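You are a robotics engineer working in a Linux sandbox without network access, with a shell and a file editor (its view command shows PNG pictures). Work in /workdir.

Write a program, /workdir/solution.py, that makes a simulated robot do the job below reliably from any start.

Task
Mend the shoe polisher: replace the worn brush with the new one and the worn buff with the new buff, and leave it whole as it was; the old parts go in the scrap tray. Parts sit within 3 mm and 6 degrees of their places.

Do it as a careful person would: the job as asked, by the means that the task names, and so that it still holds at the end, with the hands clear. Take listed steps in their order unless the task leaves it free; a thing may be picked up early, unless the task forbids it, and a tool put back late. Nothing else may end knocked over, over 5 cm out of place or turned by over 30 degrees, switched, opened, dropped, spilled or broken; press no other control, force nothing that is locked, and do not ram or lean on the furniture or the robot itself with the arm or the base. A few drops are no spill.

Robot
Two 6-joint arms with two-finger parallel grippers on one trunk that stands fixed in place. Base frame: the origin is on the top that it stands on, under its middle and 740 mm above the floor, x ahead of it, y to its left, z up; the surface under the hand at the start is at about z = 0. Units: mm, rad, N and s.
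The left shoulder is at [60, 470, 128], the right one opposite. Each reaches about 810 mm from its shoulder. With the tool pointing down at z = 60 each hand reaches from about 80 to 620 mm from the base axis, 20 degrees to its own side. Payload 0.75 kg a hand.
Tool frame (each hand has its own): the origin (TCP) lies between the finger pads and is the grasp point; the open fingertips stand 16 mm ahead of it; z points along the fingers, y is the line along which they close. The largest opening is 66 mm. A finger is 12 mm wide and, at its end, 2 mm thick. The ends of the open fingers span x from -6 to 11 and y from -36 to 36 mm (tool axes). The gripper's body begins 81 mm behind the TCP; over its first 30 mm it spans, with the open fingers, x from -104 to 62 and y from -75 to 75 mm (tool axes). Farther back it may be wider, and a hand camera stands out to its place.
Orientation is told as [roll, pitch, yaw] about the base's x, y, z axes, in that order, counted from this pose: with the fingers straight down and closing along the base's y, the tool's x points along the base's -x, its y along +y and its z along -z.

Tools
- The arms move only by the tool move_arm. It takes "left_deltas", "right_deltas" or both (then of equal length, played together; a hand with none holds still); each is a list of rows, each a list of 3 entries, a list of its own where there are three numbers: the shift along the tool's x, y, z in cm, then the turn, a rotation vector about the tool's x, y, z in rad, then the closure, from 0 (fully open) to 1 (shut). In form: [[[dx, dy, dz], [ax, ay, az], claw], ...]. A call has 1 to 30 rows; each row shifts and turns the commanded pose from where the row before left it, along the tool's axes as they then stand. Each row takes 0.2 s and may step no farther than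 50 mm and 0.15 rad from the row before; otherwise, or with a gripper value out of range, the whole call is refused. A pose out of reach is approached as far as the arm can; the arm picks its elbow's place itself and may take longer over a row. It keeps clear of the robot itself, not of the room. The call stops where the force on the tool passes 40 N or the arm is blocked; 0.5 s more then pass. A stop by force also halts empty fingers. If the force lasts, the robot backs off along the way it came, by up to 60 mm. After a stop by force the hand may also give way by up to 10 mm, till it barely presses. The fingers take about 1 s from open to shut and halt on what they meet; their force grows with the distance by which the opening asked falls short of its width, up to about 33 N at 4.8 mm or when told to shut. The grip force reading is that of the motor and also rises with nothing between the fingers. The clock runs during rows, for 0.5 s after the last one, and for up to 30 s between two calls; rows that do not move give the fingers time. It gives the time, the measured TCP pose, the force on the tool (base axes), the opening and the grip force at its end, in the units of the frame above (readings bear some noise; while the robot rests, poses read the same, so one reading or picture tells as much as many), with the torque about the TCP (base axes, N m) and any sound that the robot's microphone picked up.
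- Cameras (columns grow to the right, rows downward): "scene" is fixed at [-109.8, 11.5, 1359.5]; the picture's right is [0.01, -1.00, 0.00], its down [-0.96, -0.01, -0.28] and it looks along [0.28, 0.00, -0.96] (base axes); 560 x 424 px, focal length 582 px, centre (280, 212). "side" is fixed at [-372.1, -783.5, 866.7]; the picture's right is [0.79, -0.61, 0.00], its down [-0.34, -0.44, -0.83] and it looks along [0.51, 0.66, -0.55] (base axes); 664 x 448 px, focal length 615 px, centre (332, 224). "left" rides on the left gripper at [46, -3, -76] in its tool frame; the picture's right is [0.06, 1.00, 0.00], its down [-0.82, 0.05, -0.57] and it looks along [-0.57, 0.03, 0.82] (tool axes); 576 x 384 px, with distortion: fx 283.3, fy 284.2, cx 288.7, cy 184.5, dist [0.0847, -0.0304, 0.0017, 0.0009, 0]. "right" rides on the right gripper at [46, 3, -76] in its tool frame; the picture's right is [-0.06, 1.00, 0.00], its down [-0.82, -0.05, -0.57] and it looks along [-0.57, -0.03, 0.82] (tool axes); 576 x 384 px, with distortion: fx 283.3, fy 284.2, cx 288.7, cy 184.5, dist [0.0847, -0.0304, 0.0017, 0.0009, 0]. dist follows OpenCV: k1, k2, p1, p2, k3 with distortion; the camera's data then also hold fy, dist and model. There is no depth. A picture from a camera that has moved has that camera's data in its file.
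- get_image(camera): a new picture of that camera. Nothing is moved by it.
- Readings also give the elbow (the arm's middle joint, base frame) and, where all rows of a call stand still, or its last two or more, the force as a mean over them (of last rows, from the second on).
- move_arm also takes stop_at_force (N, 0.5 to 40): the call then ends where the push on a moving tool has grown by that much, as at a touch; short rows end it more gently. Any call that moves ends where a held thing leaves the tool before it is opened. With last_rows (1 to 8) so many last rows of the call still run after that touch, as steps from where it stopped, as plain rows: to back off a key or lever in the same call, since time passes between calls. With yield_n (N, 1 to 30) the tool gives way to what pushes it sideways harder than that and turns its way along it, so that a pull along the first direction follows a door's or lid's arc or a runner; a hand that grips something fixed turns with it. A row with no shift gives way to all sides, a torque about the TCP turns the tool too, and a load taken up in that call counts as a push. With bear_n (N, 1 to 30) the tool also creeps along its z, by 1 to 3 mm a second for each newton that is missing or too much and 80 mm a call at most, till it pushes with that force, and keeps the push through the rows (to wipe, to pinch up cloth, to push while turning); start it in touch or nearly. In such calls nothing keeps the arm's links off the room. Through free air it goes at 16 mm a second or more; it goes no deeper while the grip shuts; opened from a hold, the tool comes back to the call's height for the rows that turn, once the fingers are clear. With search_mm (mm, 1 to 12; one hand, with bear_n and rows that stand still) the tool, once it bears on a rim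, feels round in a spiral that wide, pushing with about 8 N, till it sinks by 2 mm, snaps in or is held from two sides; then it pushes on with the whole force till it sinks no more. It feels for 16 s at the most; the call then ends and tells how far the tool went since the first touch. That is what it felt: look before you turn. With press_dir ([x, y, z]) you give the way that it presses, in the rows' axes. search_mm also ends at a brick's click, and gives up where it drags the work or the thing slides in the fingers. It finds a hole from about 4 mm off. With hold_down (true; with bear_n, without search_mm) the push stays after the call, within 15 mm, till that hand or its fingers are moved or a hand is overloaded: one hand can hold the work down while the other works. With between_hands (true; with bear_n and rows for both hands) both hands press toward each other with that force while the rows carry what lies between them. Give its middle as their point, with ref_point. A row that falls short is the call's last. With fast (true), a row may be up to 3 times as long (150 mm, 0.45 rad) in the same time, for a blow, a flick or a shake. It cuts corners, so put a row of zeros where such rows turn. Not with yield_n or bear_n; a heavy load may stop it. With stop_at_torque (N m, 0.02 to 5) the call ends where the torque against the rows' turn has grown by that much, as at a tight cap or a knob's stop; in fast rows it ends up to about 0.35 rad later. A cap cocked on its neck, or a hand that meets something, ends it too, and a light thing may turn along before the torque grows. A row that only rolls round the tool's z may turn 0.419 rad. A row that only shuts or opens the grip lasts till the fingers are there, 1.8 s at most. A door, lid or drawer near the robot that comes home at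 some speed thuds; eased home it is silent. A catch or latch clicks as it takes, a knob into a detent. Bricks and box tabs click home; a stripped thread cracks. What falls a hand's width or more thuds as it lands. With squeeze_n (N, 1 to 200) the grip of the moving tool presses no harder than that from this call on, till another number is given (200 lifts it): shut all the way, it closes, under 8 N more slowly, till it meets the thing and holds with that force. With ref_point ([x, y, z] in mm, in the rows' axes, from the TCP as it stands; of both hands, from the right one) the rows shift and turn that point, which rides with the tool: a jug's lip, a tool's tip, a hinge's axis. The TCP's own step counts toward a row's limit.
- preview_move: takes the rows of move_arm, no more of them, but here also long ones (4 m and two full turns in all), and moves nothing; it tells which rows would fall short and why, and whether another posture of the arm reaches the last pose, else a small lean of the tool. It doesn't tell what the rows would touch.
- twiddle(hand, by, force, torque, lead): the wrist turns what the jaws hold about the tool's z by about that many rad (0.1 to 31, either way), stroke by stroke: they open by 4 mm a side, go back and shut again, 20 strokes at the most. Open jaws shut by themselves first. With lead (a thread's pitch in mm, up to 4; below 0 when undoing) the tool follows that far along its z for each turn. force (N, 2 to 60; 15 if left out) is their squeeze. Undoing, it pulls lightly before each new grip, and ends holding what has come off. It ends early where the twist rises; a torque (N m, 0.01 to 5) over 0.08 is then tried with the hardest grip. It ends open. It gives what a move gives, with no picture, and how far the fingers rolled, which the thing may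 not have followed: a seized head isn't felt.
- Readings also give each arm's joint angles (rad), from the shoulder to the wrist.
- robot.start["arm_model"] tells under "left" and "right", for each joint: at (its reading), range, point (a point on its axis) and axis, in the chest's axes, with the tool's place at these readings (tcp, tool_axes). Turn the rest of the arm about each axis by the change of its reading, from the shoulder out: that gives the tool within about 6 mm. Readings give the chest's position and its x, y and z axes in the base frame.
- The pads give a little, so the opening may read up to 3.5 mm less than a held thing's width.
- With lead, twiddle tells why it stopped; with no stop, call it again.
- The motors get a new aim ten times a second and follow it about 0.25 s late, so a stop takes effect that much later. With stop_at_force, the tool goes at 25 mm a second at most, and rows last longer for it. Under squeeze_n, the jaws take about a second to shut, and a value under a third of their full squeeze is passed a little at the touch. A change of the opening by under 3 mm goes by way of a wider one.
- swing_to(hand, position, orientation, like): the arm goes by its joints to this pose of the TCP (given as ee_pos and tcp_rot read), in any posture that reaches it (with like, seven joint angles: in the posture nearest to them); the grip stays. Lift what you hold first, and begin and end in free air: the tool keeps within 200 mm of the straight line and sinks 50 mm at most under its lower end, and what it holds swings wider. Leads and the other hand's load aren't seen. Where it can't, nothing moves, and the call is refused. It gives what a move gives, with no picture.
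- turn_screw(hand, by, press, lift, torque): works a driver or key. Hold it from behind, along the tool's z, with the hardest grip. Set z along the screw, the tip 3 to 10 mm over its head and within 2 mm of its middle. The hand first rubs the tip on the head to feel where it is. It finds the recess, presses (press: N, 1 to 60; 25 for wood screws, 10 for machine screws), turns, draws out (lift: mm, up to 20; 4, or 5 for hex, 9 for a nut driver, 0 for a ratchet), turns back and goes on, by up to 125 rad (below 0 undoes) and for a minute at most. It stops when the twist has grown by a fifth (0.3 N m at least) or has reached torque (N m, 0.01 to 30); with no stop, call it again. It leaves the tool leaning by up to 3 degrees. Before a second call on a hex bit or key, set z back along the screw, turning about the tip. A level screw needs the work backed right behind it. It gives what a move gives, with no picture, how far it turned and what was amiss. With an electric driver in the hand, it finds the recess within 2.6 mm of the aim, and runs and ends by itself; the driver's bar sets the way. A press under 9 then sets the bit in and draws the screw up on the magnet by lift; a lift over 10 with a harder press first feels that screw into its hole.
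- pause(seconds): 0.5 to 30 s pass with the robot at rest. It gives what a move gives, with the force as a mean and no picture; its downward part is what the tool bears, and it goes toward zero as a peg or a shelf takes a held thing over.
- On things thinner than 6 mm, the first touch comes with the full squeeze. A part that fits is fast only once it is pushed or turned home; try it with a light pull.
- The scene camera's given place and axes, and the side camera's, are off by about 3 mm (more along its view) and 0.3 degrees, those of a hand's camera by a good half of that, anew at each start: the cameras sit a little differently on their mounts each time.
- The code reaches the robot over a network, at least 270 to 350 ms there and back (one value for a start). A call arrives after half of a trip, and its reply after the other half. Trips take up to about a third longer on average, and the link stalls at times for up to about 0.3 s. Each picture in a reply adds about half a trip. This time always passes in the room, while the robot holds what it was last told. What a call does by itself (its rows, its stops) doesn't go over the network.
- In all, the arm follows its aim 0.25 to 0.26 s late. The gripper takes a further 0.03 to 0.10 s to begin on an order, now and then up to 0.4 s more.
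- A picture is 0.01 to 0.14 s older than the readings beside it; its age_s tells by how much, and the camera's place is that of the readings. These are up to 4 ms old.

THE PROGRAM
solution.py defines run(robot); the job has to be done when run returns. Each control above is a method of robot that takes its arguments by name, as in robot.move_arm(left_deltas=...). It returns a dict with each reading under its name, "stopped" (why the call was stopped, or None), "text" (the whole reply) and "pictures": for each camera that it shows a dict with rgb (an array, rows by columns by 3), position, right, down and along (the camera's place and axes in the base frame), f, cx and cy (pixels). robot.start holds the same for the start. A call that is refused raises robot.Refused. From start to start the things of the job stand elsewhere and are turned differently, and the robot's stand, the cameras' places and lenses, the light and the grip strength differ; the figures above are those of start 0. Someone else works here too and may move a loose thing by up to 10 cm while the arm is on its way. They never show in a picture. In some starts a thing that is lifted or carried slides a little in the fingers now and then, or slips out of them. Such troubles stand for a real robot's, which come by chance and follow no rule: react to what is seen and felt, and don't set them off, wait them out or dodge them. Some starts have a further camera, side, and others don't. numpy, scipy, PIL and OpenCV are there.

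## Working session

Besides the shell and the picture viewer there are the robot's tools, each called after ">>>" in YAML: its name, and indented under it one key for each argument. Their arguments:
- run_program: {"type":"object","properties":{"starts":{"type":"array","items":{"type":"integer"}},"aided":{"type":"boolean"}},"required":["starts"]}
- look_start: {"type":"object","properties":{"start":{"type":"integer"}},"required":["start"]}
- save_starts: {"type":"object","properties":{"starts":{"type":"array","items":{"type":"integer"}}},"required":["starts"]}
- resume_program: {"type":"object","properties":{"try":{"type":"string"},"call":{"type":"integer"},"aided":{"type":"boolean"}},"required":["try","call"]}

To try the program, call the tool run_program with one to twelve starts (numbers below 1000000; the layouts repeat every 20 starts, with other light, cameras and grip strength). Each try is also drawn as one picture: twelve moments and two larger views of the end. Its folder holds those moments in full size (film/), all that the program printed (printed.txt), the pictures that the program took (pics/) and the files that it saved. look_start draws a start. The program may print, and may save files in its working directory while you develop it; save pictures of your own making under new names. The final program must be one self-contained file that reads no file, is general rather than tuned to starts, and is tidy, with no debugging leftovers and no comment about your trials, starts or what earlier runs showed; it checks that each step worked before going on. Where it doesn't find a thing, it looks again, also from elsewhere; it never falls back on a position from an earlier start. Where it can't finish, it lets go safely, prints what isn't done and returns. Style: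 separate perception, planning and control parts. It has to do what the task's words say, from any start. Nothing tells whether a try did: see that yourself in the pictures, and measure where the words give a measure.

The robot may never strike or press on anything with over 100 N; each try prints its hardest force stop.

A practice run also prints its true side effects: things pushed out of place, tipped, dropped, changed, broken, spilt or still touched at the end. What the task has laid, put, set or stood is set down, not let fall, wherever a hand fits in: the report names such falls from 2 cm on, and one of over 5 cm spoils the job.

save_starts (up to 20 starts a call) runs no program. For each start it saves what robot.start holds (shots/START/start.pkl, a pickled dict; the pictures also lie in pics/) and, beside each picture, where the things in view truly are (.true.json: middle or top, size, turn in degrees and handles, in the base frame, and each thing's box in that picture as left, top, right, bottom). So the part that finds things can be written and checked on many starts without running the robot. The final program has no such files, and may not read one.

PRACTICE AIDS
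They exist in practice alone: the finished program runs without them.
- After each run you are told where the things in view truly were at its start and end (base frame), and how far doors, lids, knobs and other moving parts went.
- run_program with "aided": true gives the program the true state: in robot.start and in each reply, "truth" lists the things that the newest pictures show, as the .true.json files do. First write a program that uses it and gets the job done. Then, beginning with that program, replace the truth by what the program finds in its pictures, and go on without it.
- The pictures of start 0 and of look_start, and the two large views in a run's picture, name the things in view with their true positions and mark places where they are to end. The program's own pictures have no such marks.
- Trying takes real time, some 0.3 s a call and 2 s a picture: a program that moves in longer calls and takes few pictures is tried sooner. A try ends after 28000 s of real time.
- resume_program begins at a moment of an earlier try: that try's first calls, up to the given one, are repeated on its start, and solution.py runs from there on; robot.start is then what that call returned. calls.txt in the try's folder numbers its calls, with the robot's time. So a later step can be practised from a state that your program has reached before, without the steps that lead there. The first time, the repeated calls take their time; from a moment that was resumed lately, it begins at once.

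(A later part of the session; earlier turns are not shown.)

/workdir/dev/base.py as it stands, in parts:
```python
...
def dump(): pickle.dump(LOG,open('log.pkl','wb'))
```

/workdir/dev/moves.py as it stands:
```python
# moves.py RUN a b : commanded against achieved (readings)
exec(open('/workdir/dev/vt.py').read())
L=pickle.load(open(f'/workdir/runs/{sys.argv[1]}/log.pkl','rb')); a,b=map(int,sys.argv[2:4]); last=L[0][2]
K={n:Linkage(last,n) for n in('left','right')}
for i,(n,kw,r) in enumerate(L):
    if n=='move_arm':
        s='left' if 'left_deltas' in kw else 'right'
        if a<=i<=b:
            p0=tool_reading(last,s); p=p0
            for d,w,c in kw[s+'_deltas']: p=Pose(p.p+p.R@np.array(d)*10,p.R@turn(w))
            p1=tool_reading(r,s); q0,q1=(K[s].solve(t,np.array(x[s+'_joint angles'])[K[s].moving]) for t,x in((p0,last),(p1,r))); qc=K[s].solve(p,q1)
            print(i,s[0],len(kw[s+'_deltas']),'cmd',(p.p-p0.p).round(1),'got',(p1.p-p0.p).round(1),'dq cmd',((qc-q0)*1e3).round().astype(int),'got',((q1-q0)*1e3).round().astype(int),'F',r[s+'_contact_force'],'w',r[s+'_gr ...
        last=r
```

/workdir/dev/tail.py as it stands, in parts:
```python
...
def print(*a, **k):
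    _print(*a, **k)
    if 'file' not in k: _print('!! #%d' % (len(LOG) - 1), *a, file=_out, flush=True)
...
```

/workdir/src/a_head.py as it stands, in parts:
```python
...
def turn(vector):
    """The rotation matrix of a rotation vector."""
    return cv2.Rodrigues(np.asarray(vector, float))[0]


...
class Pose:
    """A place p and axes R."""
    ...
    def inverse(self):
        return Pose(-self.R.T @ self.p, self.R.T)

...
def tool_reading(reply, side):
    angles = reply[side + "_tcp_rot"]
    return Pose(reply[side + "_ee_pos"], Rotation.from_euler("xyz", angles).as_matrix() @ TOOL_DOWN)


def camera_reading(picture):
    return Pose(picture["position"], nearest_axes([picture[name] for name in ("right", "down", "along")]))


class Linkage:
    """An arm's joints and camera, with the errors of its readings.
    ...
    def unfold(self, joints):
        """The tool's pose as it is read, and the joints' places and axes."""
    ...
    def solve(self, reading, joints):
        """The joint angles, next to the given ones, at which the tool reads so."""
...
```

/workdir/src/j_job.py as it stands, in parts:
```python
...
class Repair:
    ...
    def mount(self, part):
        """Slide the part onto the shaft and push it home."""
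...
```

```bash
cd /workdir && cat > dev/resid.py <<'E'
# resid.py RUN side a b: commanded minus achieved joints, with the command carried over the calls
exec(open('/workdir/dev/vt.py').read())
def series(run,side):
    L=pickle.load(open(f'/workdir/runs/{run}/log.pkl','rb')); st=L[0][2]; K=Linkage(st,side)
    cmd=tool_reading(st,side); q=K.solve(cmd,np.array(st[side+'_joint angles'])[K.moving]); qa=q.copy(); out=[]; t=0
    for i,(n,kw,r) in enumerate(L):
        if n=='get_image' and kw['camera']==side:
            p=r['pictures'][side]; qq=K.solve(camera_reading(p)*K.mount.inverse(),q); out.append(dict(i=i,kind='pic',q=qq,aim=qa.copy(),dq=qq-q,path=[],raw=None)); q=qq; continue
        if n!='move_arm': continue
        q1=K.solve(tool_reading(r,side),np.array(r[side+'_joint angles'])[K.moving]); raw=np.array(r[side+'_joint angles'])[K.moving]
        if side+'_deltas' not in kw:
            out.append(dict(i=i,kind='other',q=q1,aim=qa.copy(),dq=q1-q,path=[],raw=raw)); q=q1; continue
        path=[qa.copy()]
        for d,w,c in kw[side+'_deltas']:
            cmd=Pose(cmd.p+cmd.R@np.array(d)*10,cmd.R@turn(w)); qa=K.solve(cmd,qa); path.append(qa.copy())
        kind='move'
        if r['stopped'] or 'bear_n' in kw: cmd=tool_reading(r,side); qa=q1.copy(); kind='stop'
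        out.append(dict(i=i,kind=kind,q=q1,aim=qa.copy(),dq=q1-q,path=np.array(path),raw=raw,F=r[side+'_contact_force'],w=r[side+'_grip_width'],t=r['time'],lim=kw.get('stop_at_force'),cmd=cmd,got=tool_reading(r,side))); q=q1
    return out
if __name__=='__main__':
    I=lambda v:np.array2string((v*1e3).round().astype(int),formatter={'int':lambda x:'%4d'%x})
    for o in series(sys.argv[1],sys.argv[2]):
        if int(sys.argv[3])<=o['i']<=int(sys.argv[4]):
            if o['kind'] in('pic','other'):
                if np.abs(o['dq']).max()>0.0006 or o['kind']=='pic': print('%3d'%o['i'],o['kind'],' '*38,'res',I(o['aim']-o['q']),'dq',I(o['dq']))
            else: print('%3d'%o['i'],o['kind'],'%2d'%(len(o['path'])-1),'last',I(o['path'][-1]-o['path'][-2]),'res',I(o['aim']-o['q']),'dq',I(o['dq']),'xyz',(o['got'].p-o['cmd'].p).round(1),'w',o['w'])
E
python3 dev/resid.py 015_start0 left 0 120
```

```text
  1 move 14 last [ -51  -31   27    0    3  -51] res [  15   -4    0  -12    8   14] dq [-742 -437  385   11   34 -736] xyz [ 2.6  1.  -1. ] w 66.0
  2 other                                        res [  16   -3   -3  -12    8   14] dq [   0   -1    3    0    0    0]
  4 move 19 last [  51   25  -26   -1    2   51] res [  -1   11  -12    1   -3   -2] dq [1005  469 -507  -17   43 1005] xyz [-2.   3.4  0.8] w 66.0
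  5 pic                                        res [  -2   11  -12    4   -1   -3] dq [   1    0    0   -3   -2    1]
  6 move  9 last [ -46   -2   37    1  -36  -46] res [  -4  -22   23    1  -14   -5] dq [-427    1  313   19 -318 -419] xyz [ 2.1 -3.5 -1.6] w 66.0
  7 pic                                        res [  -4  -21   21    1  -11   -3] dq [   0    0    1    0   -2   -2]
  8 move 12 last [  47  -16   31  -44  -26   56] res [   1   -9    2   -3   -3   -5] dq [ 569 -206  387 -535 -316  680] xyz [ 0.2 -0.6 -2.8] w 66.0
  9 pic                                        res [   1   -9    2    0   -2   -6] dq [   0    0    0   -3    0    1]
 10 move 17 last [ -45    1    5   84  -15  -73] res [  -2   -1    1    3   -4   -1] dq [-769   17   83 1431 -260 -1263] xyz [-0.8 -0.3 -0.3] w 66.0
 11 pic                                        res [  -1    0    1    1   -4    0] dq [   0   -1    0    1    0    0]
 12 move 11 last [  45   -6   -9  -82   41   79] res [   0   -6   -9   -2    1    2] dq [ 506  -70 -101 -910  458  881] xyz [-0.9  0.9 -4.5] w 66.0
 13 pic                                        res [   1   -5   -9    1    1    2] dq [   0   -1    0   -3    0    0]
 14 move  8 last [  29  -46   40  -17  -28  -66] res [   2    4   -2    1   -3  -12] dq [ 228 -377  329 -138 -229 -521] xyz [0.1 1.5 0.1] w 66.0
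 15 pic                                        res [  -4    7   -3    5   -5  -17] dq [   5   -2    1   -4    2    5]
 16 move 17 last [ -33    5    2   35   -8  -89] res [  -4    9    4    4   -3   -1] dq [-571   94   26  603 -137 -1527] xyz [-1.  -0.1  3.5] w 66.0
 17 pic                                        res [  -4   14    0    2   -1   -1] dq [   0   -6    4    1   -2    0]
 18 move  6 last [ -36   -9   23   68   -7  -68] res [  -6   -1    8    4   -3   -6] dq [-214  -51  129  405  -38 -401] xyz [-0.4 -1.3  1.8] w 66.0
 19 pic                                        res [  -7    5    4    3   -2   -9] dq [   1   -6    3    1   -1    3]
 20 move 17 last [  49   33  -42  -49   44   91] res [   1    0   -3    3    1    2] dq [ 844  574 -724 -836  747 1546] xyz [ 0.7  0.7 -0.7] w 66.0
 21 pic                                        res [  -2    1   -5    5    1   -1] dq [   3   -1    2   -2    0    3]
 22 move 22 last [ -52  -19    2   -1    3    1] res [  12   -3   -5  -15    6   15] dq [-1182 -439   60   -5   53   14] xyz [ 1.1 -0.3 -1.9] w 66.0
 23 other                                        res [  11   -1   -7  -13    6   15] dq [   1   -1    2   -2    0    0]
 25 other                                        res [  13   -2   -8  -13    6   15] dq [  -1    0    0    0   -1    0]
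 27 other                                        res [  14   -2   -8  -14    5   15] dq [  -1    0    0    1    1    0]
 29 other                                        res [  15   -1   -9  -14    5   16] dq [  -1   -1    1    0   -1   -1]
 31 other                                        res [  15    0  -11  -14    5   14] dq [   0   -1    1    0    0    2]
 35 other                                        res [  16    1  -11  -14    5   15] dq [   0   -1    1    0    0    0]
 39 other                                        res [  17    2  -12  -14    5   15] dq [   0    0    0    0    0    1]
 42 other                                        res [  17    2  -11  -14    4   15] dq [  -1    0   -1    0    1   -1]
 44 move  1 last [   0    0    0    0    0    0] res [  17    2  -11  -14    4   15] dq [   0    0    0    0    0    0] xyz [-0.7  1.3 -2.6] w 66.0
 45 move 17 last [  40    2   47   42  -71  -91] res [  15    5    9    1  -14    7] dq [ 573   41  647  586 -977 -1272] xyz [3.3 2.1 3.9] w 66.0
 46 pic                                        res [  12   11    3    1   -7    4] dq [   3   -6    5    0   -7    3]
 47 move  1 last [   0    0    0    0    0    0] res [   8    7    1    1    2    3] dq [   4    4    3    0   -9    1] xyz [2.6 1.4 2.2] w 47.9
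 48 move  1 last [ -18  -18   10  -12   -5   24] res [  -3   -7    4   -9   -1   20] dq [  -7   -4    7   -2   -2    7] xyz [-0.4 -2.3 -0.2] w 47.9
 49 move  1 last [  -3   14  -18    0    4    2] res [   1    6  -14  -10    3   20] dq [  -7    0    0    1    1    3] xyz [-2.8  1.5 -2. ] w 47.9
 50 move  1 last [  19    1   -4   -1    3    1] res [   9    4   -9   -2   -1    6] dq [  11    3   -8   -9    7   14] xyz [ 0.1  3.2 -1.8] w 47.9
 51 move  1 last [ -17  -15   20   11  -13  -13] res [  -1   -7    5   -4   -8   10] dq [  -6   -4    6   13   -6  -16] xyz [-0.9 -1.1 -0.3] w 47.9
 52 move  9 last [   7   15    3    8  -18   -6] res [  10    4    1   -9   -4   13] dq [  70  124   39   60 -168  -41] xyz [2.  0.7 2. ] w 47.9
 53 move  1 last [ -14  -13  -20  -12   14   14] res [  -3  -10  -10  -10   -1   15] dq [  -2    0   -8  -11   11   12] xyz [-3.8  0.9 -5.8] w 47.9
 54 move  1 last [   0    0    0    0    0    0] res [  -2   -7   -8   -6   -4   12] dq [   0   -3   -2   -3    3    3] xyz [-3.5  0.9 -4.4] w 27.1
 55 move  5 last [ -14  -10    9    3    7  -14] res [  -7   -5    4   -4    1    0] dq [ -62  -54   44   11   33  -56] xyz [-0.8 -2.6  0.2] w 27.1
 56 move 25 last [   0   74   29  -28  -78   73] res [   7   10   -2    9   -1   -6] dq [1244  266   52 -1320  361  513] xyz [ 2.6 -0.9  2.3] w 27.1
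 57 pic                                        res [   1    8   -7   14    1  -18] dq [   6    2    5   -5   -2   12]
 58 move  1 last [   0   49   14  -22  -46   48] res [   5    2    4   12   -7   -3] dq [  -4   55    2  -20  -38   33] xyz [ 2.4 -2.2  2.4] w 27.1
 59 move  7 last [   0    5    2   -3   -6    7] res [   0    4    6   13   -9   -5] dq [  -7   37   11  -19  -41   47] xyz [ 1.1 -3.4  3.2] w 27.1
 60 move  1 last [   0    0   -4    0    4    0] res [   2    4    1   14   -4   -5] dq [  -2    0    1   -1   -1    0] xyz [ 1.7 -2.2  2.1] w 27.1
 61 move  1 last [   0    0    0    0    0    0] res [   2    2    2   15   -5   -7] dq [  -1    1    0   -1    1    2] xyz [ 2.1 -2.1  2.1] w 48.2
 62 move  3 last [  33  -32  -31   33   63  -23] res [  15  -12  -13   17    3  -10] dq [  96 -106  -79  112  184  -83] xyz [ 7.3  2.3 -3.3] w 48.2
 63 pic                                        res [   7   -6  -17   16    1  -15] dq [   8   -6    4    1    2    6]
 64 move  1 last [   0    0    0    0    0    0] res [  11   -3  -12   15    1   -9] dq [  -4   -3   -4    1    0   -7] xyz [ 6.3  2.1 -1.4] w 66.0
 65 move 30 last [ -52    9    1   43  -23   -1] res [  -2    7   -2   -2    1    3] dq [-1303 -341 -217 1146 -207 -318] xyz [-1.3  0.   1.6] w 66.0
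 66 move  2 last [   1   31   60   34  -81  -54] res [   3   15    2    5   -7   -7] dq [   9   46  122   53 -153  -91] xyz [0.2 1.5 4.6] w 66.0
 67 pic                                        res [   3   20   -6    6    0   -8] dq [   1   -5    8    0   -7    1]
 68 move  1 last [   0    0    0    0    0    0] res [   1   14   -3    4    0   -1] dq [   2    6   -3    2    0   -7] xyz [-0.4  1.3  3. ] w 62.0
 69 move  1 last [ -23   13  -12  -19    4   13] res [  -5   15  -15   -3    1    3] dq [ -16   12    0  -13    3    9] xyz [-4.8  1.5 -0.1] w 62.0
 70 move  9 last [   7   14    2    7  -17   -5] res [   6   14    0   -1   -4    1] dq [  66  121   31   59 -162  -43] xyz [1.3 1.  4.6] w 62.0
 71 move  1 last [   0    0    0    0    0    0] res [   1   12    1    0    1    0] dq [   5    2    0   -1   -5    1] xyz [ 0.8 -0.1  4.1] w 40.9
 72 move  7 last [ -16  -11   10    3    8  -16] res [  -2   -4    6    1   -6    3] dq [-104  -76   72   25   59 -110] xyz [-0.2 -1.3  0.8] w 40.9
 73 move 25 last [   1   85   32   38  -86  -88] res [  -1   10    6   -4  -12    3] dq [-496  165  176  175  339 1985] xyz [ 1.1 -1.8  4.2] w 40.9
 74 pic                                        res [   2    4    7   -4  -13   10] dq [  -4    6   -1    1    1   -7]
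 75 move  1 last [   1   46   13   23  -42  -47] res [  -2   14    2  -11   -4    1] dq [   5   36   18   29  -51  -38] xyz [ 1.9 -2.2  4. ] w 40.9
 76 move  7 last [   0    8    1    3   -5   -8] res [  -3   18    4  -10   -7   -3] dq [   1   50    6   21  -34  -49] xyz [ 2.4 -2.6  5.1] w 40.9
 77 move  1 last [   0   -5    0    0    1    5] res [  -2   12    2  -13   -6    2] dq [   0    1    1    4    0    0] xyz [ 1.9 -2.7  4. ] w 40.9
 78 move  1 last [   0    0    0    0    0    0] res [  -3   12    2   -9   -6   -6] dq [   1    0    0   -4    0    8] xyz [ 1.5 -2.3  3.8] w 62.0
 79 move  3 last [ -40  -36  -32  -39   69   25] res [ -13   -2  -10  -11    2    3] dq [-122 -125  -86 -145  204  105] xyz [-4.2 -3.4 -1.1] w 62.0
 80 pic                                        res [  -8   -3   -9   -9   -2    7] dq [  -5    1   -1   -2    4   -4]
 82 move  1 last [   0    0    0    0    0    0] res [  -8    0   -9   -9   -4    2] dq [   0   -3    0    0    1    4] xyz [-4.2 -2.7 -0.2] w 66.0
 83 move 25 last [   0    4   30    0  -35    0] res [   2   12   -1   -2    3   -6] dq [ 967  162 -824 -676  194  317] xyz [0.  0.5 3.9] w 66.0
 84 move  1 last [   0    0    0    0    0    0] res [   2   10   -3   -1    4   -4] dq [   0    2    2   -1   -2   -2] xyz [0.1 0.5 2.7] w 55.1
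 85 move  1 last [   5  -13   24   15   14  -17] res [   1   -2    6    6    1  -10] dq [   5   -1   16    7   18  -11] xyz [ 2.2 -0.6  0.9] w 55.1
 86 move  1 last [ -11    0  -15    2   -7    8] res [  -9   -3   -9    7   -1    1] dq [  -1    1    0    1   -5   -3] xyz [-2.8  1.3 -3.9] w 55.1
 87 move  1 last [   0   -1   -6    1   -2    5] res [  -8   -4  -11    7   -2    0] dq [  -1    0   -4    2   -2    6] xyz [-3.   1.7 -5. ] w 55.1
 88 move  1 last [   1    1   -3    0   -1    1] res [  -7   -2  -11    7   -3    1] dq [  -1   -1   -4    0    0    0] xyz [-2.7  1.9 -4.1] w 55.1
 89 move  9 last [   0    4   12    0  -16    0] res [   2    9    8    3   -8   -2] dq [   1   33  110    4 -142    3] xyz [1.5 0.1 5.5] w 55.1
 90 move  1 last [   0    0    0    0    0    0] res [   2    9    5    4   -3   -2] dq [   1    0    3   -1   -5    0] xyz [ 1.6 -0.1  4.9] w 33.7
 91 move 15 last [  -9  -13   14    0   -1   -9] res [  -4  -11   10    0   -6   -1] dq [-119 -186  226    4  -36 -126] xyz [ 0.1 -2.2 -0.5] w 33.7
 92 move 27 last [   1   41   33   54  -30  -87] res [   6    3    8    3   -5    0] dq [-445  432 -191 1178 -364 -1200] xyz [2.9 1.2 3.8] w 33.7
 93 move  1 last [   4   21   17   30  -13  -42] res [   5   -3   11    6   -6   -3] dq [   5   26   13   28  -13  -39] xyz [3.1 0.5 2.1] w 33.7
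 94 move  1 last [   0   33   14   37  -15  -56] res [   5   -2   13    6  -11   -5] dq [   0   32   12   37  -10  -54] xyz [ 2.8 -0.   3.3] w 33.7
 95 move  7 last [   0    4    2    5   -2   -7] res [   3    6    8    5   -3  -10] dq [   3   18   17   32  -23  -43] xyz [2.5 0.  4.9] w 33.7
 96 move  1 last [   0   -7    0    0   -2    6] res [   3   -2    6    6   -5   -8] dq [   0    0    2   -1    0    5] xyz [1.3 0.3 0.7] w 33.7
 97 move  1 last [   0    0    0    0    0    0] res [   2   -2    6    1   -3  -10] dq [   1    0    0    4   -2    1] xyz [ 1.7 -0.1  1. ] w 65.7
 98 move  7 last [ -13   -5    9   -3    8   -9] res [ -10  -16   14    1    2  -19] dq [ -82  -41   71  -19   49  -49] xyz [ 0.2 -4.9 -3.4] w 65.3
 99 move  3 last [ -14  -35   -9  -35   27   46] res [  -7  -12   -8   -3    0   -2] dq [ -38 -114  -14 -109   70  148] xyz [-4.  -1.9 -7.6] w 65.3
100 pic                                        res [  -4  -11   -7   -1   -5   -2] dq [  -2   -1   -1   -2    4    0]
102 other                                        res [  -5  -10   -3   -2   -4   -3] dq [   0   -1   -5    1   -1    1]
103 move  1 last [   0    0    0    0    0    0] res [  -4  -10   -2   -1   -4   -2] dq [   0    0   -1   -1    0   -1] xyz [-2.5 -1.8 -4.6] w 65.3
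104 move 16 last [   1   16   60    0  -76    0] res [   1    5   15  -10  -12   11] dq [ -10 -161 -185 -1146  375  735] xyz [ 1.1 -2.   6.6] w 65.3
105 pic                                        res [   2    5   15  -10  -10   12] dq [  -1    1    0    0   -2   -1]
106 move  1 last [   0    0    0    0    0    0] res [   1    5   13   -7   -9    5] dq [   2   -1    2   -2    0    7] xyz [ 1.1 -1.8  5.9] w 54.5
107 move  1 last [  20  -19   21   -7  -10    9] res [   8  -13   13   -9   -8    8] dq [  13    0   21   -5  -12    5] xyz [ 2.7  0.1 -0.9] w 54.5
108 move  1 last [ -10   -4  -17    0    7  -12] res [  -2  -13   -4  -11   -4    7] dq [   0   -4    0    2    3  -11] xyz [-2.5 -2.2 -5.8] w 54.5
109 move  1 last [  -3   -1   -2    0    1   11] res [   1   -9   -5  -13   -3   17] dq [  -6   -5   -1    2    0    0] xyz [-2.4 -1.2 -4.7] w 54.5
110 move 10 last [   0    6    9    0  -14    1] res [   8    4   13  -10   -9   13] dq [   7   53   95   -5 -143    9] xyz [2.7 0.3 4.9] w 54.5
111 move  1 last [ -13  -20    0   10    0  -12] res [  -4  -17   10   -6   -4    7] dq [   0    0    3    7   -6   -6] xyz [ 0.8 -3.2 -3.2] w 54.5
112 move  1 last [  -1   -2  -17   -8    5   10] res [   0  -16   -3  -13   -7   17] dq [  -6   -3   -4   -1    8    1] xyz [-3.3 -1.4 -6.4] w 54.5
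113 move  1 last [   0    0    0    0    0    0] res [   1  -16    1  -13   -9   14] dq [  -1    0   -4    0    2    3] xyz [-2.1 -1.3 -5.3] w 33.7
114 move  4 last [   0   -7  -17    0   24    0] res [   1  -17   -4  -13   -5    9] dq [  -1  -32  -63    0   95    6] xyz [-2.5 -1.2 -7.2] w 33.7
115 move 13 last [   1   20   53    0  -74    0] res [   7    8    4   -3   -6    5] dq [ 552 -252  257  -12  -31  486] xyz [1.2 1.  3.4] w 33.7
117 move  1 last [   9   35    4   17   -1    2] res [   2   13    0    8   -1    0] dq [  13   30    8    7   -6    6] xyz [1.6 1.4 3.6] w 33.7
118 move  1 last [ -15  -19  -19    2    7  -13] res [  -6   -7  -13    5    3   -4] dq [  -7    0   -6    5    3  -10] xyz [-2.6  2.2 -5.9] w 33.7
119 move  1 last [  12  -10   16  -10    1   10] res [   6   -8    5    3    3    4] dq [  -1   -9   -2   -8    1    2] xyz [ 3.4 -0.3 -1. ] w 33.7
120 move  1 last [   2   -4    3    9    1    2] res [   5   -5    4    6    1    1] dq [   3   -6    4    6    3    5] xyz [ 3.1  0.4 -0.6] w 33.7
```

```bash
cd /workdir && cat > dev/pred.py <<'E'
src=open('/workdir/dev/resid.py').read().split("if __name__")[0]; exec(src)
S=[]
if not os.path.exists('/tmp/S.pkl'):
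    for run in ['015_start%d'%i for i in (0,1,2,3,5,11,18)]:
        st=pickle.load(open(f'/workdir/runs/{run}/log.pkl','rb'))[0][2]
        for side in('left','right'):
            K=Linkage(st,side); s=series(run,side)
            for o in s:
                t,P,A=K.unfold(o['q']); o['J']=np.hstack([np.cross(A,t.p-P),A]); o['P']=P; o['A']=A; o['tp']=t.p; o['tz']=t.axis; o['tx']=t.R[:,0]; o.pop('cmd',0); o.pop('got',0)
            S.append((run,side,s))
    pickle.dump(S,open('/tmp/S.pkl','wb'))
S=pickle.load(open('/tmp/S.pkl','rb'))
if __name__=='__main__':
  # regression of residual on direction and gravity features, long sliding moves only
  for run,side,s in S:
    line=[]
    for j in range(6):
        X=[];Y=[]
        for o in s:
            if o['kind']!='move' or len(o['path'])<2: continue
            d=o['path'][-1][j]-o['path'][-2][j]; tot=o['dq'][j]
            if abs(d)<0.003 or abs(tot)<0.02 or d*tot<0: continue
            if o['lim'] in(30,12,20): continue
            X.append([1,np.sign(d)]);Y.append((o['aim']-o['q'])[j]*1e3)
        X=np.array(X);Y=np.array(Y);c=np.linalg.lstsq(X,Y,rcond=None)[0]; line.append('%5.1f %4.1f (%3.1f)'%(c[0],c[1],np.std(Y-X@c)))
    print(run[4:],side[0],' | '.join(line))
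E
python3 dev/pred.py
```

```text
start0 l   3.6  4.0 (9.7) |  -0.3  7.5 (5.4) |  -3.0  8.6 (6.5) |  -1.9  1.8 (8.9) |  -1.0  3.9 (4.4) |   0.5  3.4 (9.8)
start0 r   3.2  1.7 (11.5) |   6.9  9.1 (5.3) | -10.4  8.5 (6.7) |  -2.5  1.8 (10.8) |  -2.8  3.3 (6.1) |   0.2  4.2 (12.9)
start1 l  -1.1  2.2 (6.7) |   0.6  8.6 (6.1) |  -4.1  8.4 (4.1) |   1.4  1.3 (8.8) |  -2.8  3.0 (7.1) |  -1.9  3.8 (8.0)
start1 r   5.9  3.8 (10.2) |   1.2  9.1 (6.0) |  -6.7  9.0 (5.2) |  -2.2  3.6 (11.3) |   0.1  3.8 (5.1) |   2.9  6.7 (11.7)
start2 l   2.1 -0.1 (7.1) |   2.0  9.0 (5.6) |  -3.9  7.8 (4.6) |   1.2  2.6 (7.4) |  -1.9  2.7 (5.3) |  -0.9  7.2 (8.5)
start2 r   4.1  0.4 (10.0) |   6.6  8.9 (7.4) |  -4.9  4.7 (6.7) |  -2.8  2.6 (7.2) |  -4.6  2.9 (6.5) |  -0.0  5.0 (8.7)
start3 l   8.2  1.6 (8.8) |  -1.0  9.7 (9.9) |  -3.6  8.9 (4.6) |  -1.1  2.9 (13.7) |  -7.0  2.0 (6.6) |   3.3  8.4 (15.4)
start3 r   3.2  5.0 (6.1) |  -1.9  6.8 (5.7) |  -4.5  9.7 (4.5) |   3.3  2.0 (12.1) |   0.3  2.8 (5.0) |  -3.1  4.9 (9.5)
start5 l  -0.2  3.8 (7.8) |  -0.7  7.0 (5.3) |  -3.2  7.7 (4.7) |   2.1  1.6 (11.4) |  -0.5  2.3 (3.9) |  -1.3  4.3 (9.6)
start5 r   3.0  0.7 (8.3) |   0.8 11.1 (5.1) |  -5.3  9.7 (5.4) |  -2.0  1.1 (9.3) |  -2.0  3.6 (5.2) |   2.0  5.2 (10.2)
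start11 l   2.2  2.3 (8.2) |  -2.1  6.6 (5.5) |  -7.0 10.3 (4.7) |   8.2  2.2 (13.7) |   0.1  2.6 (4.4) |  -1.1  5.3 (12.5)
start11 r  -2.2  5.4 (3.6) |  -7.2  6.8 (7.5) |  -3.5  8.1 (3.9) |  12.9  6.3 (9.9) |  -1.9  4.9 (6.7) |  -4.8 10.9 (7.5)
start18 l -10.2  9.4 (28.8) |  -8.3  9.0 (12.6) | -12.6 15.1 (20.4) | -11.6 11.5 (51.4) |   7.7  7.9 (19.2) |  12.1 16.6 (37.0)
start18 r   1.4  2.8 (5.5) |   1.9  8.4 (5.0) |   0.2  8.6 (5.9) |   1.5  3.0 (6.6) |  -4.9  4.4 (6.2) |  -1.0  9.7 (8.3)
```

```bash
cd /workdir && cat > dev/pred2.py <<'E'
exec(open('/workdir/dev/pred.py').read().split("if __name__=='__main__':\n  # regr")[0])
play=np.array([4,8.5,8.5,2.5,3,5])*1e-3
run,side,s=S[int(sys.argv[1])]
for o in s:
    if o['kind']=='stop': print('---- stop',o['i'])
    if o['kind']!='move' or len(o['path'])<2: continue
    d=o['path'][-1]-o['path'][-2]
    if np.abs(o['dq']).max()<0.03 or o['lim'] in(30,12,20): continue
    r=o['aim']-o['q']-play*np.sign(d)*(np.abs(o['dq'])>0.004); c=r@o['J']
    print('%3d'%o['i'],'%2d'%len(o['path']),'pos',np.array2string(c[:3],formatter={'float':lambda x:'%5.1f'%x}),'rot',np.array2string(c[3:]*1e3,formatter={'float':lambda x:'%4.0f'%x}),'j',np.array2string(r*1e3,formatter={'float':lambda x:'%4.0f'%x}),'q',o['q'].round(1),'w',o['w'])
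E
python3 dev/pred2.py 0
```

```text
  1 15 pos [  0.4  -2.8   1.5] rot [   9   -0    2] j [  19    4   -9   -9    5   19] q [ 0.1 -0.4  1.6  0.   1.9  0.1] w 66.0
  4 20 pos [  2.1  -1.3  -0.0] rot [  -8    0   -3] j [  -5    3   -3    3   -6   -7] q [ 1.1  0.1  1.1 -0.   1.9  1.1] w 66.0
  6 10 pos [ -2.0   2.1   4.2] rot [ -11  -15    0] j [  -0  -22   14   -1  -11    0] q [0.7 0.1 1.5 0.  1.6 0.7] w 66.0
  8 13 pos [  1.3  -0.6   2.3] rot [  -1   -2   -5] j [  -3   -1   -6   -0    0  -10] q [ 1.3 -0.1  1.8 -0.5  1.3  1.4] w 66.0
 10 18 pos [ -0.2  -0.9   6.4] rot [  -8  -12    1] j [   2  -10   -7    0   -1    4] q [ 0.5 -0.1  1.9  0.9  1.   0.1] w 66.0
 12 12 pos [  1.2   0.0  -0.7] rot [  -0    1    1] j [  -4    3   -0    1   -2   -3] q [ 1.  -0.2  1.8 -0.   1.5  1. ] w 66.0
 14  9 pos [  1.0  -3.0   0.6] rot [   2    2   -4] j [  -2   13  -11    3    0   -7] q [ 1.2 -0.5  2.2 -0.1  1.2  0.5] w 66.0
 16 18 pos [  0.8  -0.8   1.6] rot [  -4   -1    4] j [  -0    0   -5    1   -0    4] q [ 0.7 -0.5  2.2  0.5  1.1 -1. ] w 66.0
 18  7 pos [  1.2  -0.1  -1.4] rot [   2    5    2] j [  -2    7   -1    1   -0   -1] q [ 0.5 -0.5  2.3  0.9  1.1 -1.4] w 66.0
 20 18 pos [ -0.5   1.4   1.2] rot [  -7    5    1] j [  -3   -8    5    6   -2   -3] q [1.3 0.1 1.6 0.  1.8 0.1] w 66.0
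 22 23 pos [  1.9  -1.5   2.4] rot [  11   -6   -2] j [  16    6  -13  -12    3   10] q [ 0.1 -0.4  1.7  0.   1.9  0.1] w 66.0
 45 18 pos [ -0.9  -2.4   1.2] rot [  -5   -5    3] j [  11   -4    0   -1  -11   12] q [ 0.7 -0.3  2.3  0.6  0.9 -1.1] w 66.0
 52 10 pos [  0.8  -1.6   3.2] rot [  -2   -6    4] j [   6   -5   -7  -11   -1   18] q [ 0.8 -0.2  2.4  0.7  0.7 -1.2] w 47.9
 56 26 pos [ -3.0  -2.0   0.7] rot [   2    9   -2] j [   3    1  -10   11    2  -11] q [ 1.9 -0.   2.4 -0.7  1.1 -0.7] w 27.1
 58  2 pos [ -2.6   2.1  -0.5] rot [   3   12   -1] j [   5   -6    4   15   -4   -8] q [ 1.9  0.   2.5 -0.7  1.1 -0.7] w 27.1
 59  8 pos [ -3.4  -0.1  -0.3] rot [  -0   15   -0] j [   4   -5   -2   16   -6  -10] q [ 1.9  0.1  2.5 -0.7  1.  -0.6] w 27.1
 62  4 pos [ -4.8   0.2   0.2] rot [   0   13   -4] j [  11   -3   -4   14   -0   -5] q [ 2.  -0.   2.4 -0.6  1.2 -0.7] w 48.2
 65 31 pos [  0.9  -1.0   3.8] rot [  -3   -5    2] j [   2   -2  -11   -4    4    8] q [ 0.7 -0.4  2.2  0.6  1.  -1. ] w 66.0
 66  3 pos [  2.1  -1.8   0.7] rot [  -4   -2    2] j [  -1    6   -7    3   -4   -2] q [ 0.7 -0.3  2.3  0.6  0.9 -1.1] w 66.0
 70 10 pos [  1.4  -1.9   0.7] rot [   0   -2    1] j [   2    5   -8   -4   -1    6] q [ 0.8 -0.2  2.3  0.7  0.7 -1.1] w 62.0
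 73 26 pos [  2.7   1.9  -1.3] rot [  10   -3   11] j [  -5    1   -2   -6   -9    8] q [ 0.2 -0.1  2.6  0.9  1.1  0.7] w 40.9
 75  2 pos [  2.1   2.2  -1.1] rot [   9    0   -0] j [  -6    5   -7  -13   -1    6] q [ 0.2 -0.1  2.6  0.9  1.   0.7] w 40.9
 76  8 pos [  1.1   2.0  -2.4] rot [  10    1   -5] j [  -3    9   -5  -12   -4    2] q [ 0.2 -0.   2.6  0.9  1.   0.6] w 40.9
 79  4 pos [  0.9   2.7  -1.9] rot [   6    3    2] j [  -9    7   -1   -8   -1   -2] q [ 0.1 -0.1  2.5  0.8  1.2  0.8] w 62.0
 83 26 pos [  2.2  -0.3   1.7] rot [   1   -5    0] j [  -2    3  -10   -5    6   -1] q [1.  0.  1.7 0.1 1.4 1.1] w 66.0
 89 10 pos [ -0.7  -1.6   0.1] rot [  -6   -0   -3] j [   2    0   -1    3   -5   -2] q [1.  0.1 1.8 0.1 1.3 1.1] w 55.1
 92 28 pos [ -0.1  -0.8   3.0] rot [  -3   -2    3] j [   2   -6   -1    0   -2    5] q [ 0.5  0.3  1.8  1.3  0.9 -0.3] w 33.7
 93  2 pos [ -0.2  -0.2   4.7] rot [  -5   -6    4] j [   1  -11    3    3   -3    2] q [ 0.5  0.3  1.9  1.3  0.9 -0.3] w 33.7
 94  2 pos [ -1.1  -1.2   3.5] rot [  -2   -8    3] j [   5  -11    4    3   -8    0] q [ 0.5  0.4  1.9  1.3  0.9 -0.4] w 33.7
 95  8 pos [ -0.7  -1.4   1.8] rot [  -3   -7   -5] j [   3   -3   -1    2    0   -5] q [ 0.5  0.4  1.9  1.4  0.8 -0.4] w 33.7
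 98  8 pos [  1.3   2.6   2.1] rot [  -2  -13    2] j [  -6   -7    5    4   -1  -14] q [ 0.4  0.3  2.   1.4  0.9 -0.4] w 65.3
 99  4 pos [  1.4   1.2   1.2] rot [   1  -11    1] j [  -3   -3    0   -0   -3   -7] q [ 0.4  0.2  1.9  1.2  0.9 -0.3] w 65.3
104 17 pos [  1.1   3.3  -1.1] rot [  10   -8   17] j [  -3   -3    7  -12   -9   16] q [0.3 0.1 1.8 0.1 1.3 0.4] w 65.3
110 11 pos [ -0.1  -0.2   0.6] rot [   4   -9    1] j [   4   -5    4   -7   -6    8] q [0.4 0.1 1.9 0.1 1.2 0.5] w 54.5
114  5 pos [  0.9   1.8   1.6] rot [   8  -16   -1] j [   1   -8    4  -13   -8    4] q [0.4 0.1 1.8 0.1 1.3 0.5] w 33.7
115 14 pos [  1.2  -1.4   1.5] rot [  -3   -8    5] j [   3   -1   -5   -5   -3   10] q [ 0.9 -0.2  2.1  0.1  1.2  0.9] w 33.7
---- stop 121
---- stop 122
126  4 pos [  1.9  -0.3   0.6] rot [  -5   -1    5] j [  -5    0   -2    2   -3   -1] q [1.  0.  1.7 0.1 1.4 1.1] w 54.5
129 20 pos [  1.6   2.7  -2.3] rot [  10   -6   -3] j [  -3    4    1  -13   -6    0] q [0.5 0.1 2.2 0.4 1.3 0.4] w 65.3
134 11 pos [  1.9   2.2  -0.1] rot [  11   -7    2] j [  -3   -1   -2  -13   -0   10] q [0.6 0.1 2.3 0.4 1.2 0.4] w 61.4
140  4 pos [  0.2   1.0   0.3] rot [   1   -3   -8] j [   0   -2   -0   -6    2   -3] q [0.6 0.1 2.3 0.4 1.2 0.4] w 41.2
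141 28 pos [  0.3   0.8   0.4] rot [   9   -6   -3] j [  -0   -7   -3  -14   -6   10] q [ 0.3 -0.1  2.6  1.5  1.1 -2.1] w 41.2
149  4 pos [  1.8   0.3   0.9] rot [  10   -1   -3] j [  -1   -2  -11  -18   -2   18] q [ 0.3 -0.2  2.6  1.4  1.1 -2. ] w 62.0
152 31 pos [  0.1   1.2   1.6] rot [  -3    7   -1] j [  -3   -9    1    4    2   -7] q [ 1.8 -0.2  2.  -0.3  1.6 -0.9] w 66.0
153  8 pos [ -0.8  -0.3   3.0] rot [   3   11    2] j [  -5   -7   -8   12   10  -15] q [ 1.8  0.   2.3 -0.4  1.2 -0.7] w 66.0
157 10 pos [ -1.4   0.9   1.0] rot [  -1    8    3] j [  -0   -8    2   10    1   -6] q [ 1.7  0.1  2.3 -0.4  1.1 -0.7] w 47.9
163  4 pos [ -0.8   1.9   0.6] rot [   7   11    0] j [  -4   -5    1   12    4  -15] q [ 1.7  0.   2.3 -0.4  1.1 -0.7] w 27.1
164 31 pos [  1.7  -1.3   1.0] rot [   9    3    6] j [   6   -0  -10   -7   -8   22] q [ 0.4 -0.3  2.5  1.2  1.2 -1.7] w 27.1
165  6 pos [  1.3   0.6   0.4] rot [   5   -3    1] j [  -2   -3   -4   -7   -4    7] q [ 0.3 -0.1  2.6  1.5  1.1 -2.1] w 27.1
172  4 pos [ -3.5   3.8  -4.8] rot [  14   13    0] j [  -9   -1   13  -16   -1    5] q [ 0.2 -0.2  2.6  1.4  1.1 -2. ] w 48.2
174 24 pos [  1.9  -1.3   3.0] rot [  20   -3    3] j [  22    8  -18  -20    6   19] q [ 0.1 -0.4  1.7  0.1  1.9  0.1] w 48.2
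175  3 pos [  0.8  -1.9   3.5] rot [  16  -13   -6] j [  22   -0  -13  -18    1   11] q [ 0.1 -0.4  1.6  0.1  1.9  0.1] w 48.2
238 23 pos [  0.6  -0.9   4.7] rot [  -6    0    1] j [  -2    0  -14    2    7    1] q [ 1.3 -0.2  1.8  0.1  0.9 -0.1] w 48.2
257 23 pos [ -0.9  -1.9   3.1] rot [  15   -4   -5] j [  21   -1  -12  -16    8   13] q [ 0.1 -0.4  1.6  0.1  1.9  0.1] w 48.2
303  3 pos [  1.0  -1.9   2.3] rot [  19   -3   -1] j [  24    5  -14  -20    5   18] q [ 0.1 -0.4  1.6  0.1  1.9  0.1] w 48.2
```

```bash
cd /workdir && cat > dev/pred3.py <<'E'
exec(open('/workdir/dev/pred.py').read().split("if __name__=='__main__':\n  # regr")[0])
def ev(play,gain,thr,mode,glong=1.0):
    E=[];Z=[]
    for run,side,s in S:
        if 'start18' in run and side=='left': continue
        b=np.zeros(6); q=s[0]['q']-s[0]['dq']; fresh=False
        for o in s:
            if o['kind']=='stop': q=o['q']; fresh=True; continue
            if o['kind']!='move':
                q=o['q']; continue
            qh=q.copy()
            for a in o['path'][1:]: qh=np.clip(qh,a-b-play,a-b+play)
            e=qh-o['q']; trav=np.abs(o['path']-o['path'][0]).max(); free=o['lim'] in(None,15)
            if 0.002<trav<0.2 and free and not fresh: E.append(np.r_[np.linalg.norm((e@o['J'])[:3]),trav])
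            if trav<=0.002 and not fresh: Z.append(np.linalg.norm((e@o['J'])[:3]))
            fresh=False
            if free:
                g=gain if trav<0.2 else glong
                r=o['aim']-o['q']-b
                if mode==0: b=b+g*e
                else:
                    way=np.sign(o['dq']); last=np.sign(o['path'][-1]-o['path'][-2]); way=np.where((trav>0.1)&(np.abs(o['path'][-1]-o['path'][-2])>0.001),last,way)
                    slid=np.abs(o['dq'])>thr
                    b=b+g*np.where(slid,r-play*way,r-np.clip(r,-play,play))
            q=o['q']
    E=np.array(E); sm=E[E[:,1]<0.035,0]; md=E[E[:,1]>=0.035,0]
    return 'small n%d med %.2f p90 %.2f | mid n%d med %.2f p90 %.2f | zero %.2f'%(len(sm),np.median(sm),np.percentile(sm,90),len(md),np.median(md),np.percentile(md,90),np.median(Z))
P=np.array([4.5,8.5,8.5,2.5,3,5])*1e-3
for mode in(0,1):
  for sc in(0.6,0.8,1,1.2):
    for g in(0.4,0.7,1.0): print(mode,sc,g,ev(P*sc,g,0.0015,mode))
E
python3 dev/pred3.py
```

```text
0 0.6 0.4 small n503 med 1.96 p90 4.02 | mid n301 med 2.48 p90 4.77 | zero 0.98
0 0.6 0.7 small n503 med 1.90 p90 3.97 | mid n301 med 2.63 p90 4.92 | zero 0.81
0 0.6 1.0 small n503 med 2.08 p90 4.05 | mid n301 med 2.76 p90 5.36 | zero 0.91
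0 0.8 0.4 small n503 med 1.33 p90 2.75 | mid n301 med 1.75 p90 3.46 | zero 0.88
0 0.8 0.7 small n503 med 1.29 p90 2.68 | mid n301 med 1.76 p90 3.52 | zero 0.85
0 0.8 1.0 small n503 med 1.38 p90 2.76 | mid n301 med 1.78 p90 3.86 | zero 0.91
0 1 0.4 small n503 med 1.17 p90 2.27 | mid n301 med 1.45 p90 2.94 | zero 0.88
0 1 0.7 small n503 med 1.13 p90 2.25 | mid n301 med 1.45 p90 2.82 | zero 0.88
0 1 1.0 small n503 med 1.21 p90 2.28 | mid n301 med 1.54 p90 2.98 | zero 0.93
0 1.2 0.4 small n503 med 1.21 p90 2.41 | mid n301 med 1.74 p90 3.36 | zero 0.89
0 1.2 0.7 small n503 med 1.23 p90 2.48 | mid n301 med 1.75 p90 3.39 | zero 0.91
0 1.2 1.0 small n503 med 1.31 p90 2.57 | mid n301 med 1.92 p90 3.53 | zero 0.92
1 0.6 0.4 small n503 med 2.02 p90 4.15 | mid n301 med 2.55 p90 4.94 | zero 1.01
1 0.6 0.7 small n503 med 1.98 p90 4.10 | mid n301 med 2.70 p90 5.15 | zero 0.83
1 0.6 1.0 small n503 med 2.15 p90 4.17 | mid n301 med 2.86 p90 5.56 | zero 0.91
1 0.8 0.4 small n503 med 1.45 p90 2.92 | mid n301 med 1.82 p90 3.50 | zero 0.89
1 0.8 0.7 small n503 med 1.38 p90 2.93 | mid n301 med 1.81 p90 3.74 | zero 0.86
1 0.8 1.0 small n503 med 1.46 p90 2.94 | mid n301 med 1.91 p90 4.18 | zero 0.91
1 1 0.4 small n503 med 1.25 p90 2.39 | mid n301 med 1.53 p90 3.11 | zero 0.89
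1 1 0.7 small n503 med 1.20 p90 2.37 | mid n301 med 1.65 p90 3.28 | zero 0.89
1 1 1.0 small n503 med 1.27 p90 2.44 | mid n301 med 1.72 p90 3.84 | zero 0.93
1 1.2 0.4 small n503 med 1.25 p90 2.53 | mid n301 med 1.81 p90 3.73 | zero 0.89
1 1.2 0.7 small n503 med 1.30 p90 2.67 | mid n301 med 1.86 p90 4.00 | zero 0.92
1 1.2 1.0 small n503 med 1.38 p90 2.80 | mid n301 med 2.14 p90 4.61 | zero 0.92
```

```bash
cd /workdir && cat > dev/pred4.py <<'E'
exec(open('/workdir/dev/pred3.py').read().split("P=np.array([4.5")[0])
def cost(play,gain,SS,glong=1.0):
    E=[]
    for run,side,s in SS:
        b=np.zeros(6); q=s[0]['q']-s[0]['dq']; fresh=False
        for o in s:
            if o['kind']=='stop': q=o['q']; fresh=True; continue
            if o['kind']!='move': q=o['q']; continue
            qh=q.copy()
            for a in o['path'][1:]: qh=np.clip(qh,a-b-play,a-b+play)
            e=qh-o['q']; trav=np.abs(o['path']-o['path'][0]).max(); free=o['lim'] in(None,15)
            if 0.002<trav<0.2 and free and not fresh: c=e@o['J']; E.append(np.hypot(np.linalg.norm(c[:3]),50*np.linalg.norm(c[3:])))
            fresh=False
            if free: b=b+(gain if trav<0.2 else glong)*e
            q=o['q']
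    return np.mean(np.minimum(E,4))
from scipy.optimize import minimize
SS=[x for x in S if not('start18' in x[0] and x[1]=='left')]
r=minimize(lambda x:cost(x[:6]*1e-3,x[6]/10,SS,x[7]/10),[4.5,8.5,8.5,2.5,3,5,7,9],method='Powell',options=dict(xtol=0.05,ftol=1e-3,maxiter=3)); print(r.x,r.fun)
for x in SS:
    sc=[0.7,0.8,0.9,1,1.1,1.2,1.3,1.4]; c=[cost(r.x[:6]*1e-3*k,r.x[6]/10,[x],r.x[7]/10) for k in sc]; print(x[0],x[1],sc[np.argmin(c)],np.round(c,2))
E
python3 dev/pred4.py; python3 dev/moves.py 015_start18 154 166;  python3 dev/moves.py 015_start11 296 304
```

```text
[5.37 8.67 8.11 2.54 1.93 4.77 5.77 9.47] 1.3709779931379869
015_start0 left 0.9 [1.72 1.44 1.25 1.27 1.4  1.59 1.77 1.91]
015_start0 right 1 [1.93 1.58 1.31 1.2  1.24 1.37 1.58 1.79]
015_start1 left 1 [1.9  1.57 1.33 1.24 1.32 1.51 1.72 1.89]
015_start1 right 1.1 [2.26 1.9  1.59 1.4  1.37 1.45 1.58 1.76]
015_start2 left 1 [2.21 1.93 1.73 1.65 1.66 1.76 1.9  2.08]
015_start2 right 1 [2.39 2.15 1.96 1.86 1.87 2.01 2.22 2.42]
015_start3 left 1 [1.92 1.7  1.56 1.54 1.61 1.73 1.87 2.03]
015_start3 right 1 [1.84 1.57 1.38 1.31 1.33 1.44 1.61 1.78]
015_start5 left 0.9 [1.59 1.4  1.34 1.37 1.47 1.6  1.75 1.9 ]
015_start5 right 1 [2.14 1.79 1.5  1.35 1.36 1.49 1.69 1.92]
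015_start11 left 1 [1.91 1.61 1.37 1.28 1.35 1.52 1.74 1.96]
015_start11 right 0.9 [1.44 1.21 1.15 1.23 1.36 1.51 1.67 1.81]
015_start18 right 1.1 [2.02 1.73 1.46 1.29 1.29 1.4  1.56 1.75]
154 l 1 cmd [ 1.9 -3.9  5.7] got [-0.3  0.2 -0.5] dq cmd [  0   1 -21   0   8   0] got [ 1  5 -5 -2  9  2] F [-0.8, 3.5, -2.3] w 33.6 
155 l 1 cmd [ 4.4  1.6 11.5] got [ 0.6 -1.4  4.4] dq cmd [-16 -29  -1   7  -3 -12] got [-1 -7 -6  2  0 -1] F [-1.2, -0.2, -3.5] w 33.6 
156 l 1 cmd [ -1.7   4.4 -15.2] got [ 0.   0.2 -1.4] dq cmd [-2 26 18  1 -2 -1] got [-1  3  1  3  0 -3] F [0.5, -1.2, 0.9] w 33.6 
157 l 1 cmd [ 0.8  0.6 -0.7] got [ 0.9  0.8 -2.4] dq cmd [ 0  0  2 -6 -2 13] got [-3  2  6  1 -7  1] F [0.5, -0.7, 0.8] w 33.6 
158 l 28 cmd [ -5.4 -87.8   6. ] got [ -0.5 -73.2  -0.5] dq cmd [  94  246 -383   -2  125   77] got [  72  226 -329   -1  116   71] F [1.7, -4.9, 3.7] w 33.6 STOP
159 l 1 cmd [0. 0. 0.] got [-0.7 -5.5  1.1] dq cmd [0 0 0 0 0 0] got [ 22  43 -68 -36  63  54] F [3.3, 8.4, 2.5] w 33.6 
160 l 6 cmd [ 2.  -0.7  3.3] got [ 0.7  0.5 -0.7] dq cmd [-20 -36  44  38 -63 -52] got [-17 -25  40  36 -50 -48] F [3.7, 8.7, 0.4] w 33.6 
161 l 1 cmd [-0.8  1.9  0.1] got [0.1 0.1 0. ] dq cmd [ 0  0  0  0 10  0] got [-2 -2  3  4 -3 -2] F [4.2, 6.4, -0.8] w 33.6 
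162 l 1 cmd [0. 0. 0.] got [0.3 8.3 0.9] dq cmd [0 0 0 0 0 0] got [-8 -5  5  1 31 -5] F [-0.5, 19.2, 0.8] w 51.0 
163 l 3 cmd [-1.2  2.2 50.1] got [-20.7 -15.9  50. ] dq cmd [   1  -10 -151    0  181    0] got [  42  -21 -136   29  114    1] F [-0.5, -0.7, -2.8] w 54.5 
164 r 21 cmd [ 113.4 -322.7   50.9] got [ 114.4 -321.5   42.9] dq cmd [-1096   -40  -278   -89   933   287] got [-1110   -31  -255   -65   924   269] F [0.1, 0.2, -3.7] w 66.1 
165 l 1 cmd [0. 0. 0.] got [0.  0.  0.4] dq cmd [0 0 0 0 0 0] got [ 0 -1  1  1 -1  0] F [1.1, -2.0, -1.4] w 65.5 
166 l 20 cmd [ -88.7  220.6 -141.9] got [ -84.7  217.  -133.1] dq cmd [-400 -423 1225  560 -471 -364] got [-408 -453 1216  565 -462 -365] F [0.4, -0.4, 2.2] w 65.5 
296 r 2 cmd [0.8 3.7 1.6] got [-1.4  5.3  0.6] dq cmd [ -27   77   43  201  139 -229] got [ -18   83   42  206  140 -227] F [0.1, 0.3, 2.4] w 26.9 
297 r 1 cmd [ 0.4 -1.   5.8] got [ 0.6 -2.2  2.1] dq cmd [ -8 -23  -1 -20   2  18] got [-14 -12  -2 -29   3  20] F [0.3, 1.4, -3.0] w 26.9 
298 r 1 cmd [-4.2  1.6 -5.5] got [-1.6  1.2 -1.5] dq cmd [ 15  20   1   9  -1 -12] got [  9   7   1  12   0 -15] F [0.1, -1.3, 2.1] w 26.9 
299 r 1 cmd [ 4.1 -1.5 -0.3] got [ 0.6 -0.6 -1.9] dq cmd [-12   1   0   2  -2   1] got [-2  6  0  0 -1  1] F [-1.0, 1.3, 1.4] w 26.9 
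300 r 7 cmd [ 0.4 21.8  3.2] got [ 1.5 16.8  0. ] dq cmd [ 79  32 -53  66 -36  -8] got [ 63  30 -41  57 -37  -1] F [-1.7, -3.7, -0.5] w 26.9 
301 r 4 cmd [ 0.4  6.6 -1.9] got [ 0.2  5.  -0.3] dq cmd [ 23  17 -18  16 -16   2] got [ 17  13 -10  24  -3  -9] F [-4.0, -11.9, 6.2] w 26.9 
302 r 4 cmd [ 0.3  5.  -0.4] got [ 0.3  2.8 -0.5] dq cmd [ 16  14 -10  25  -3 -10] got [ 8 10 -7 12  0 -3] F [-5.4, -23.5, 10.2] w 26.9 
303 r 4 cmd [ 0.3  2.8 -0.6] got [-0.9  0.6 -0.7] dq cmd [ 8 10 -7 12  0 -2] got [ 5  3  1  6  0 -9] F [1.1, 0.5, -0.5] w 26.2 STOP
304 r 1 cmd [0. 0. 0.] got [ 0.  -0.1 -0.1] dq cmd [0 0 0 0 0 0] got [ 0  0  1  2  0 -1] F [1.2, -2.7, 1.9] w 26.2 
```

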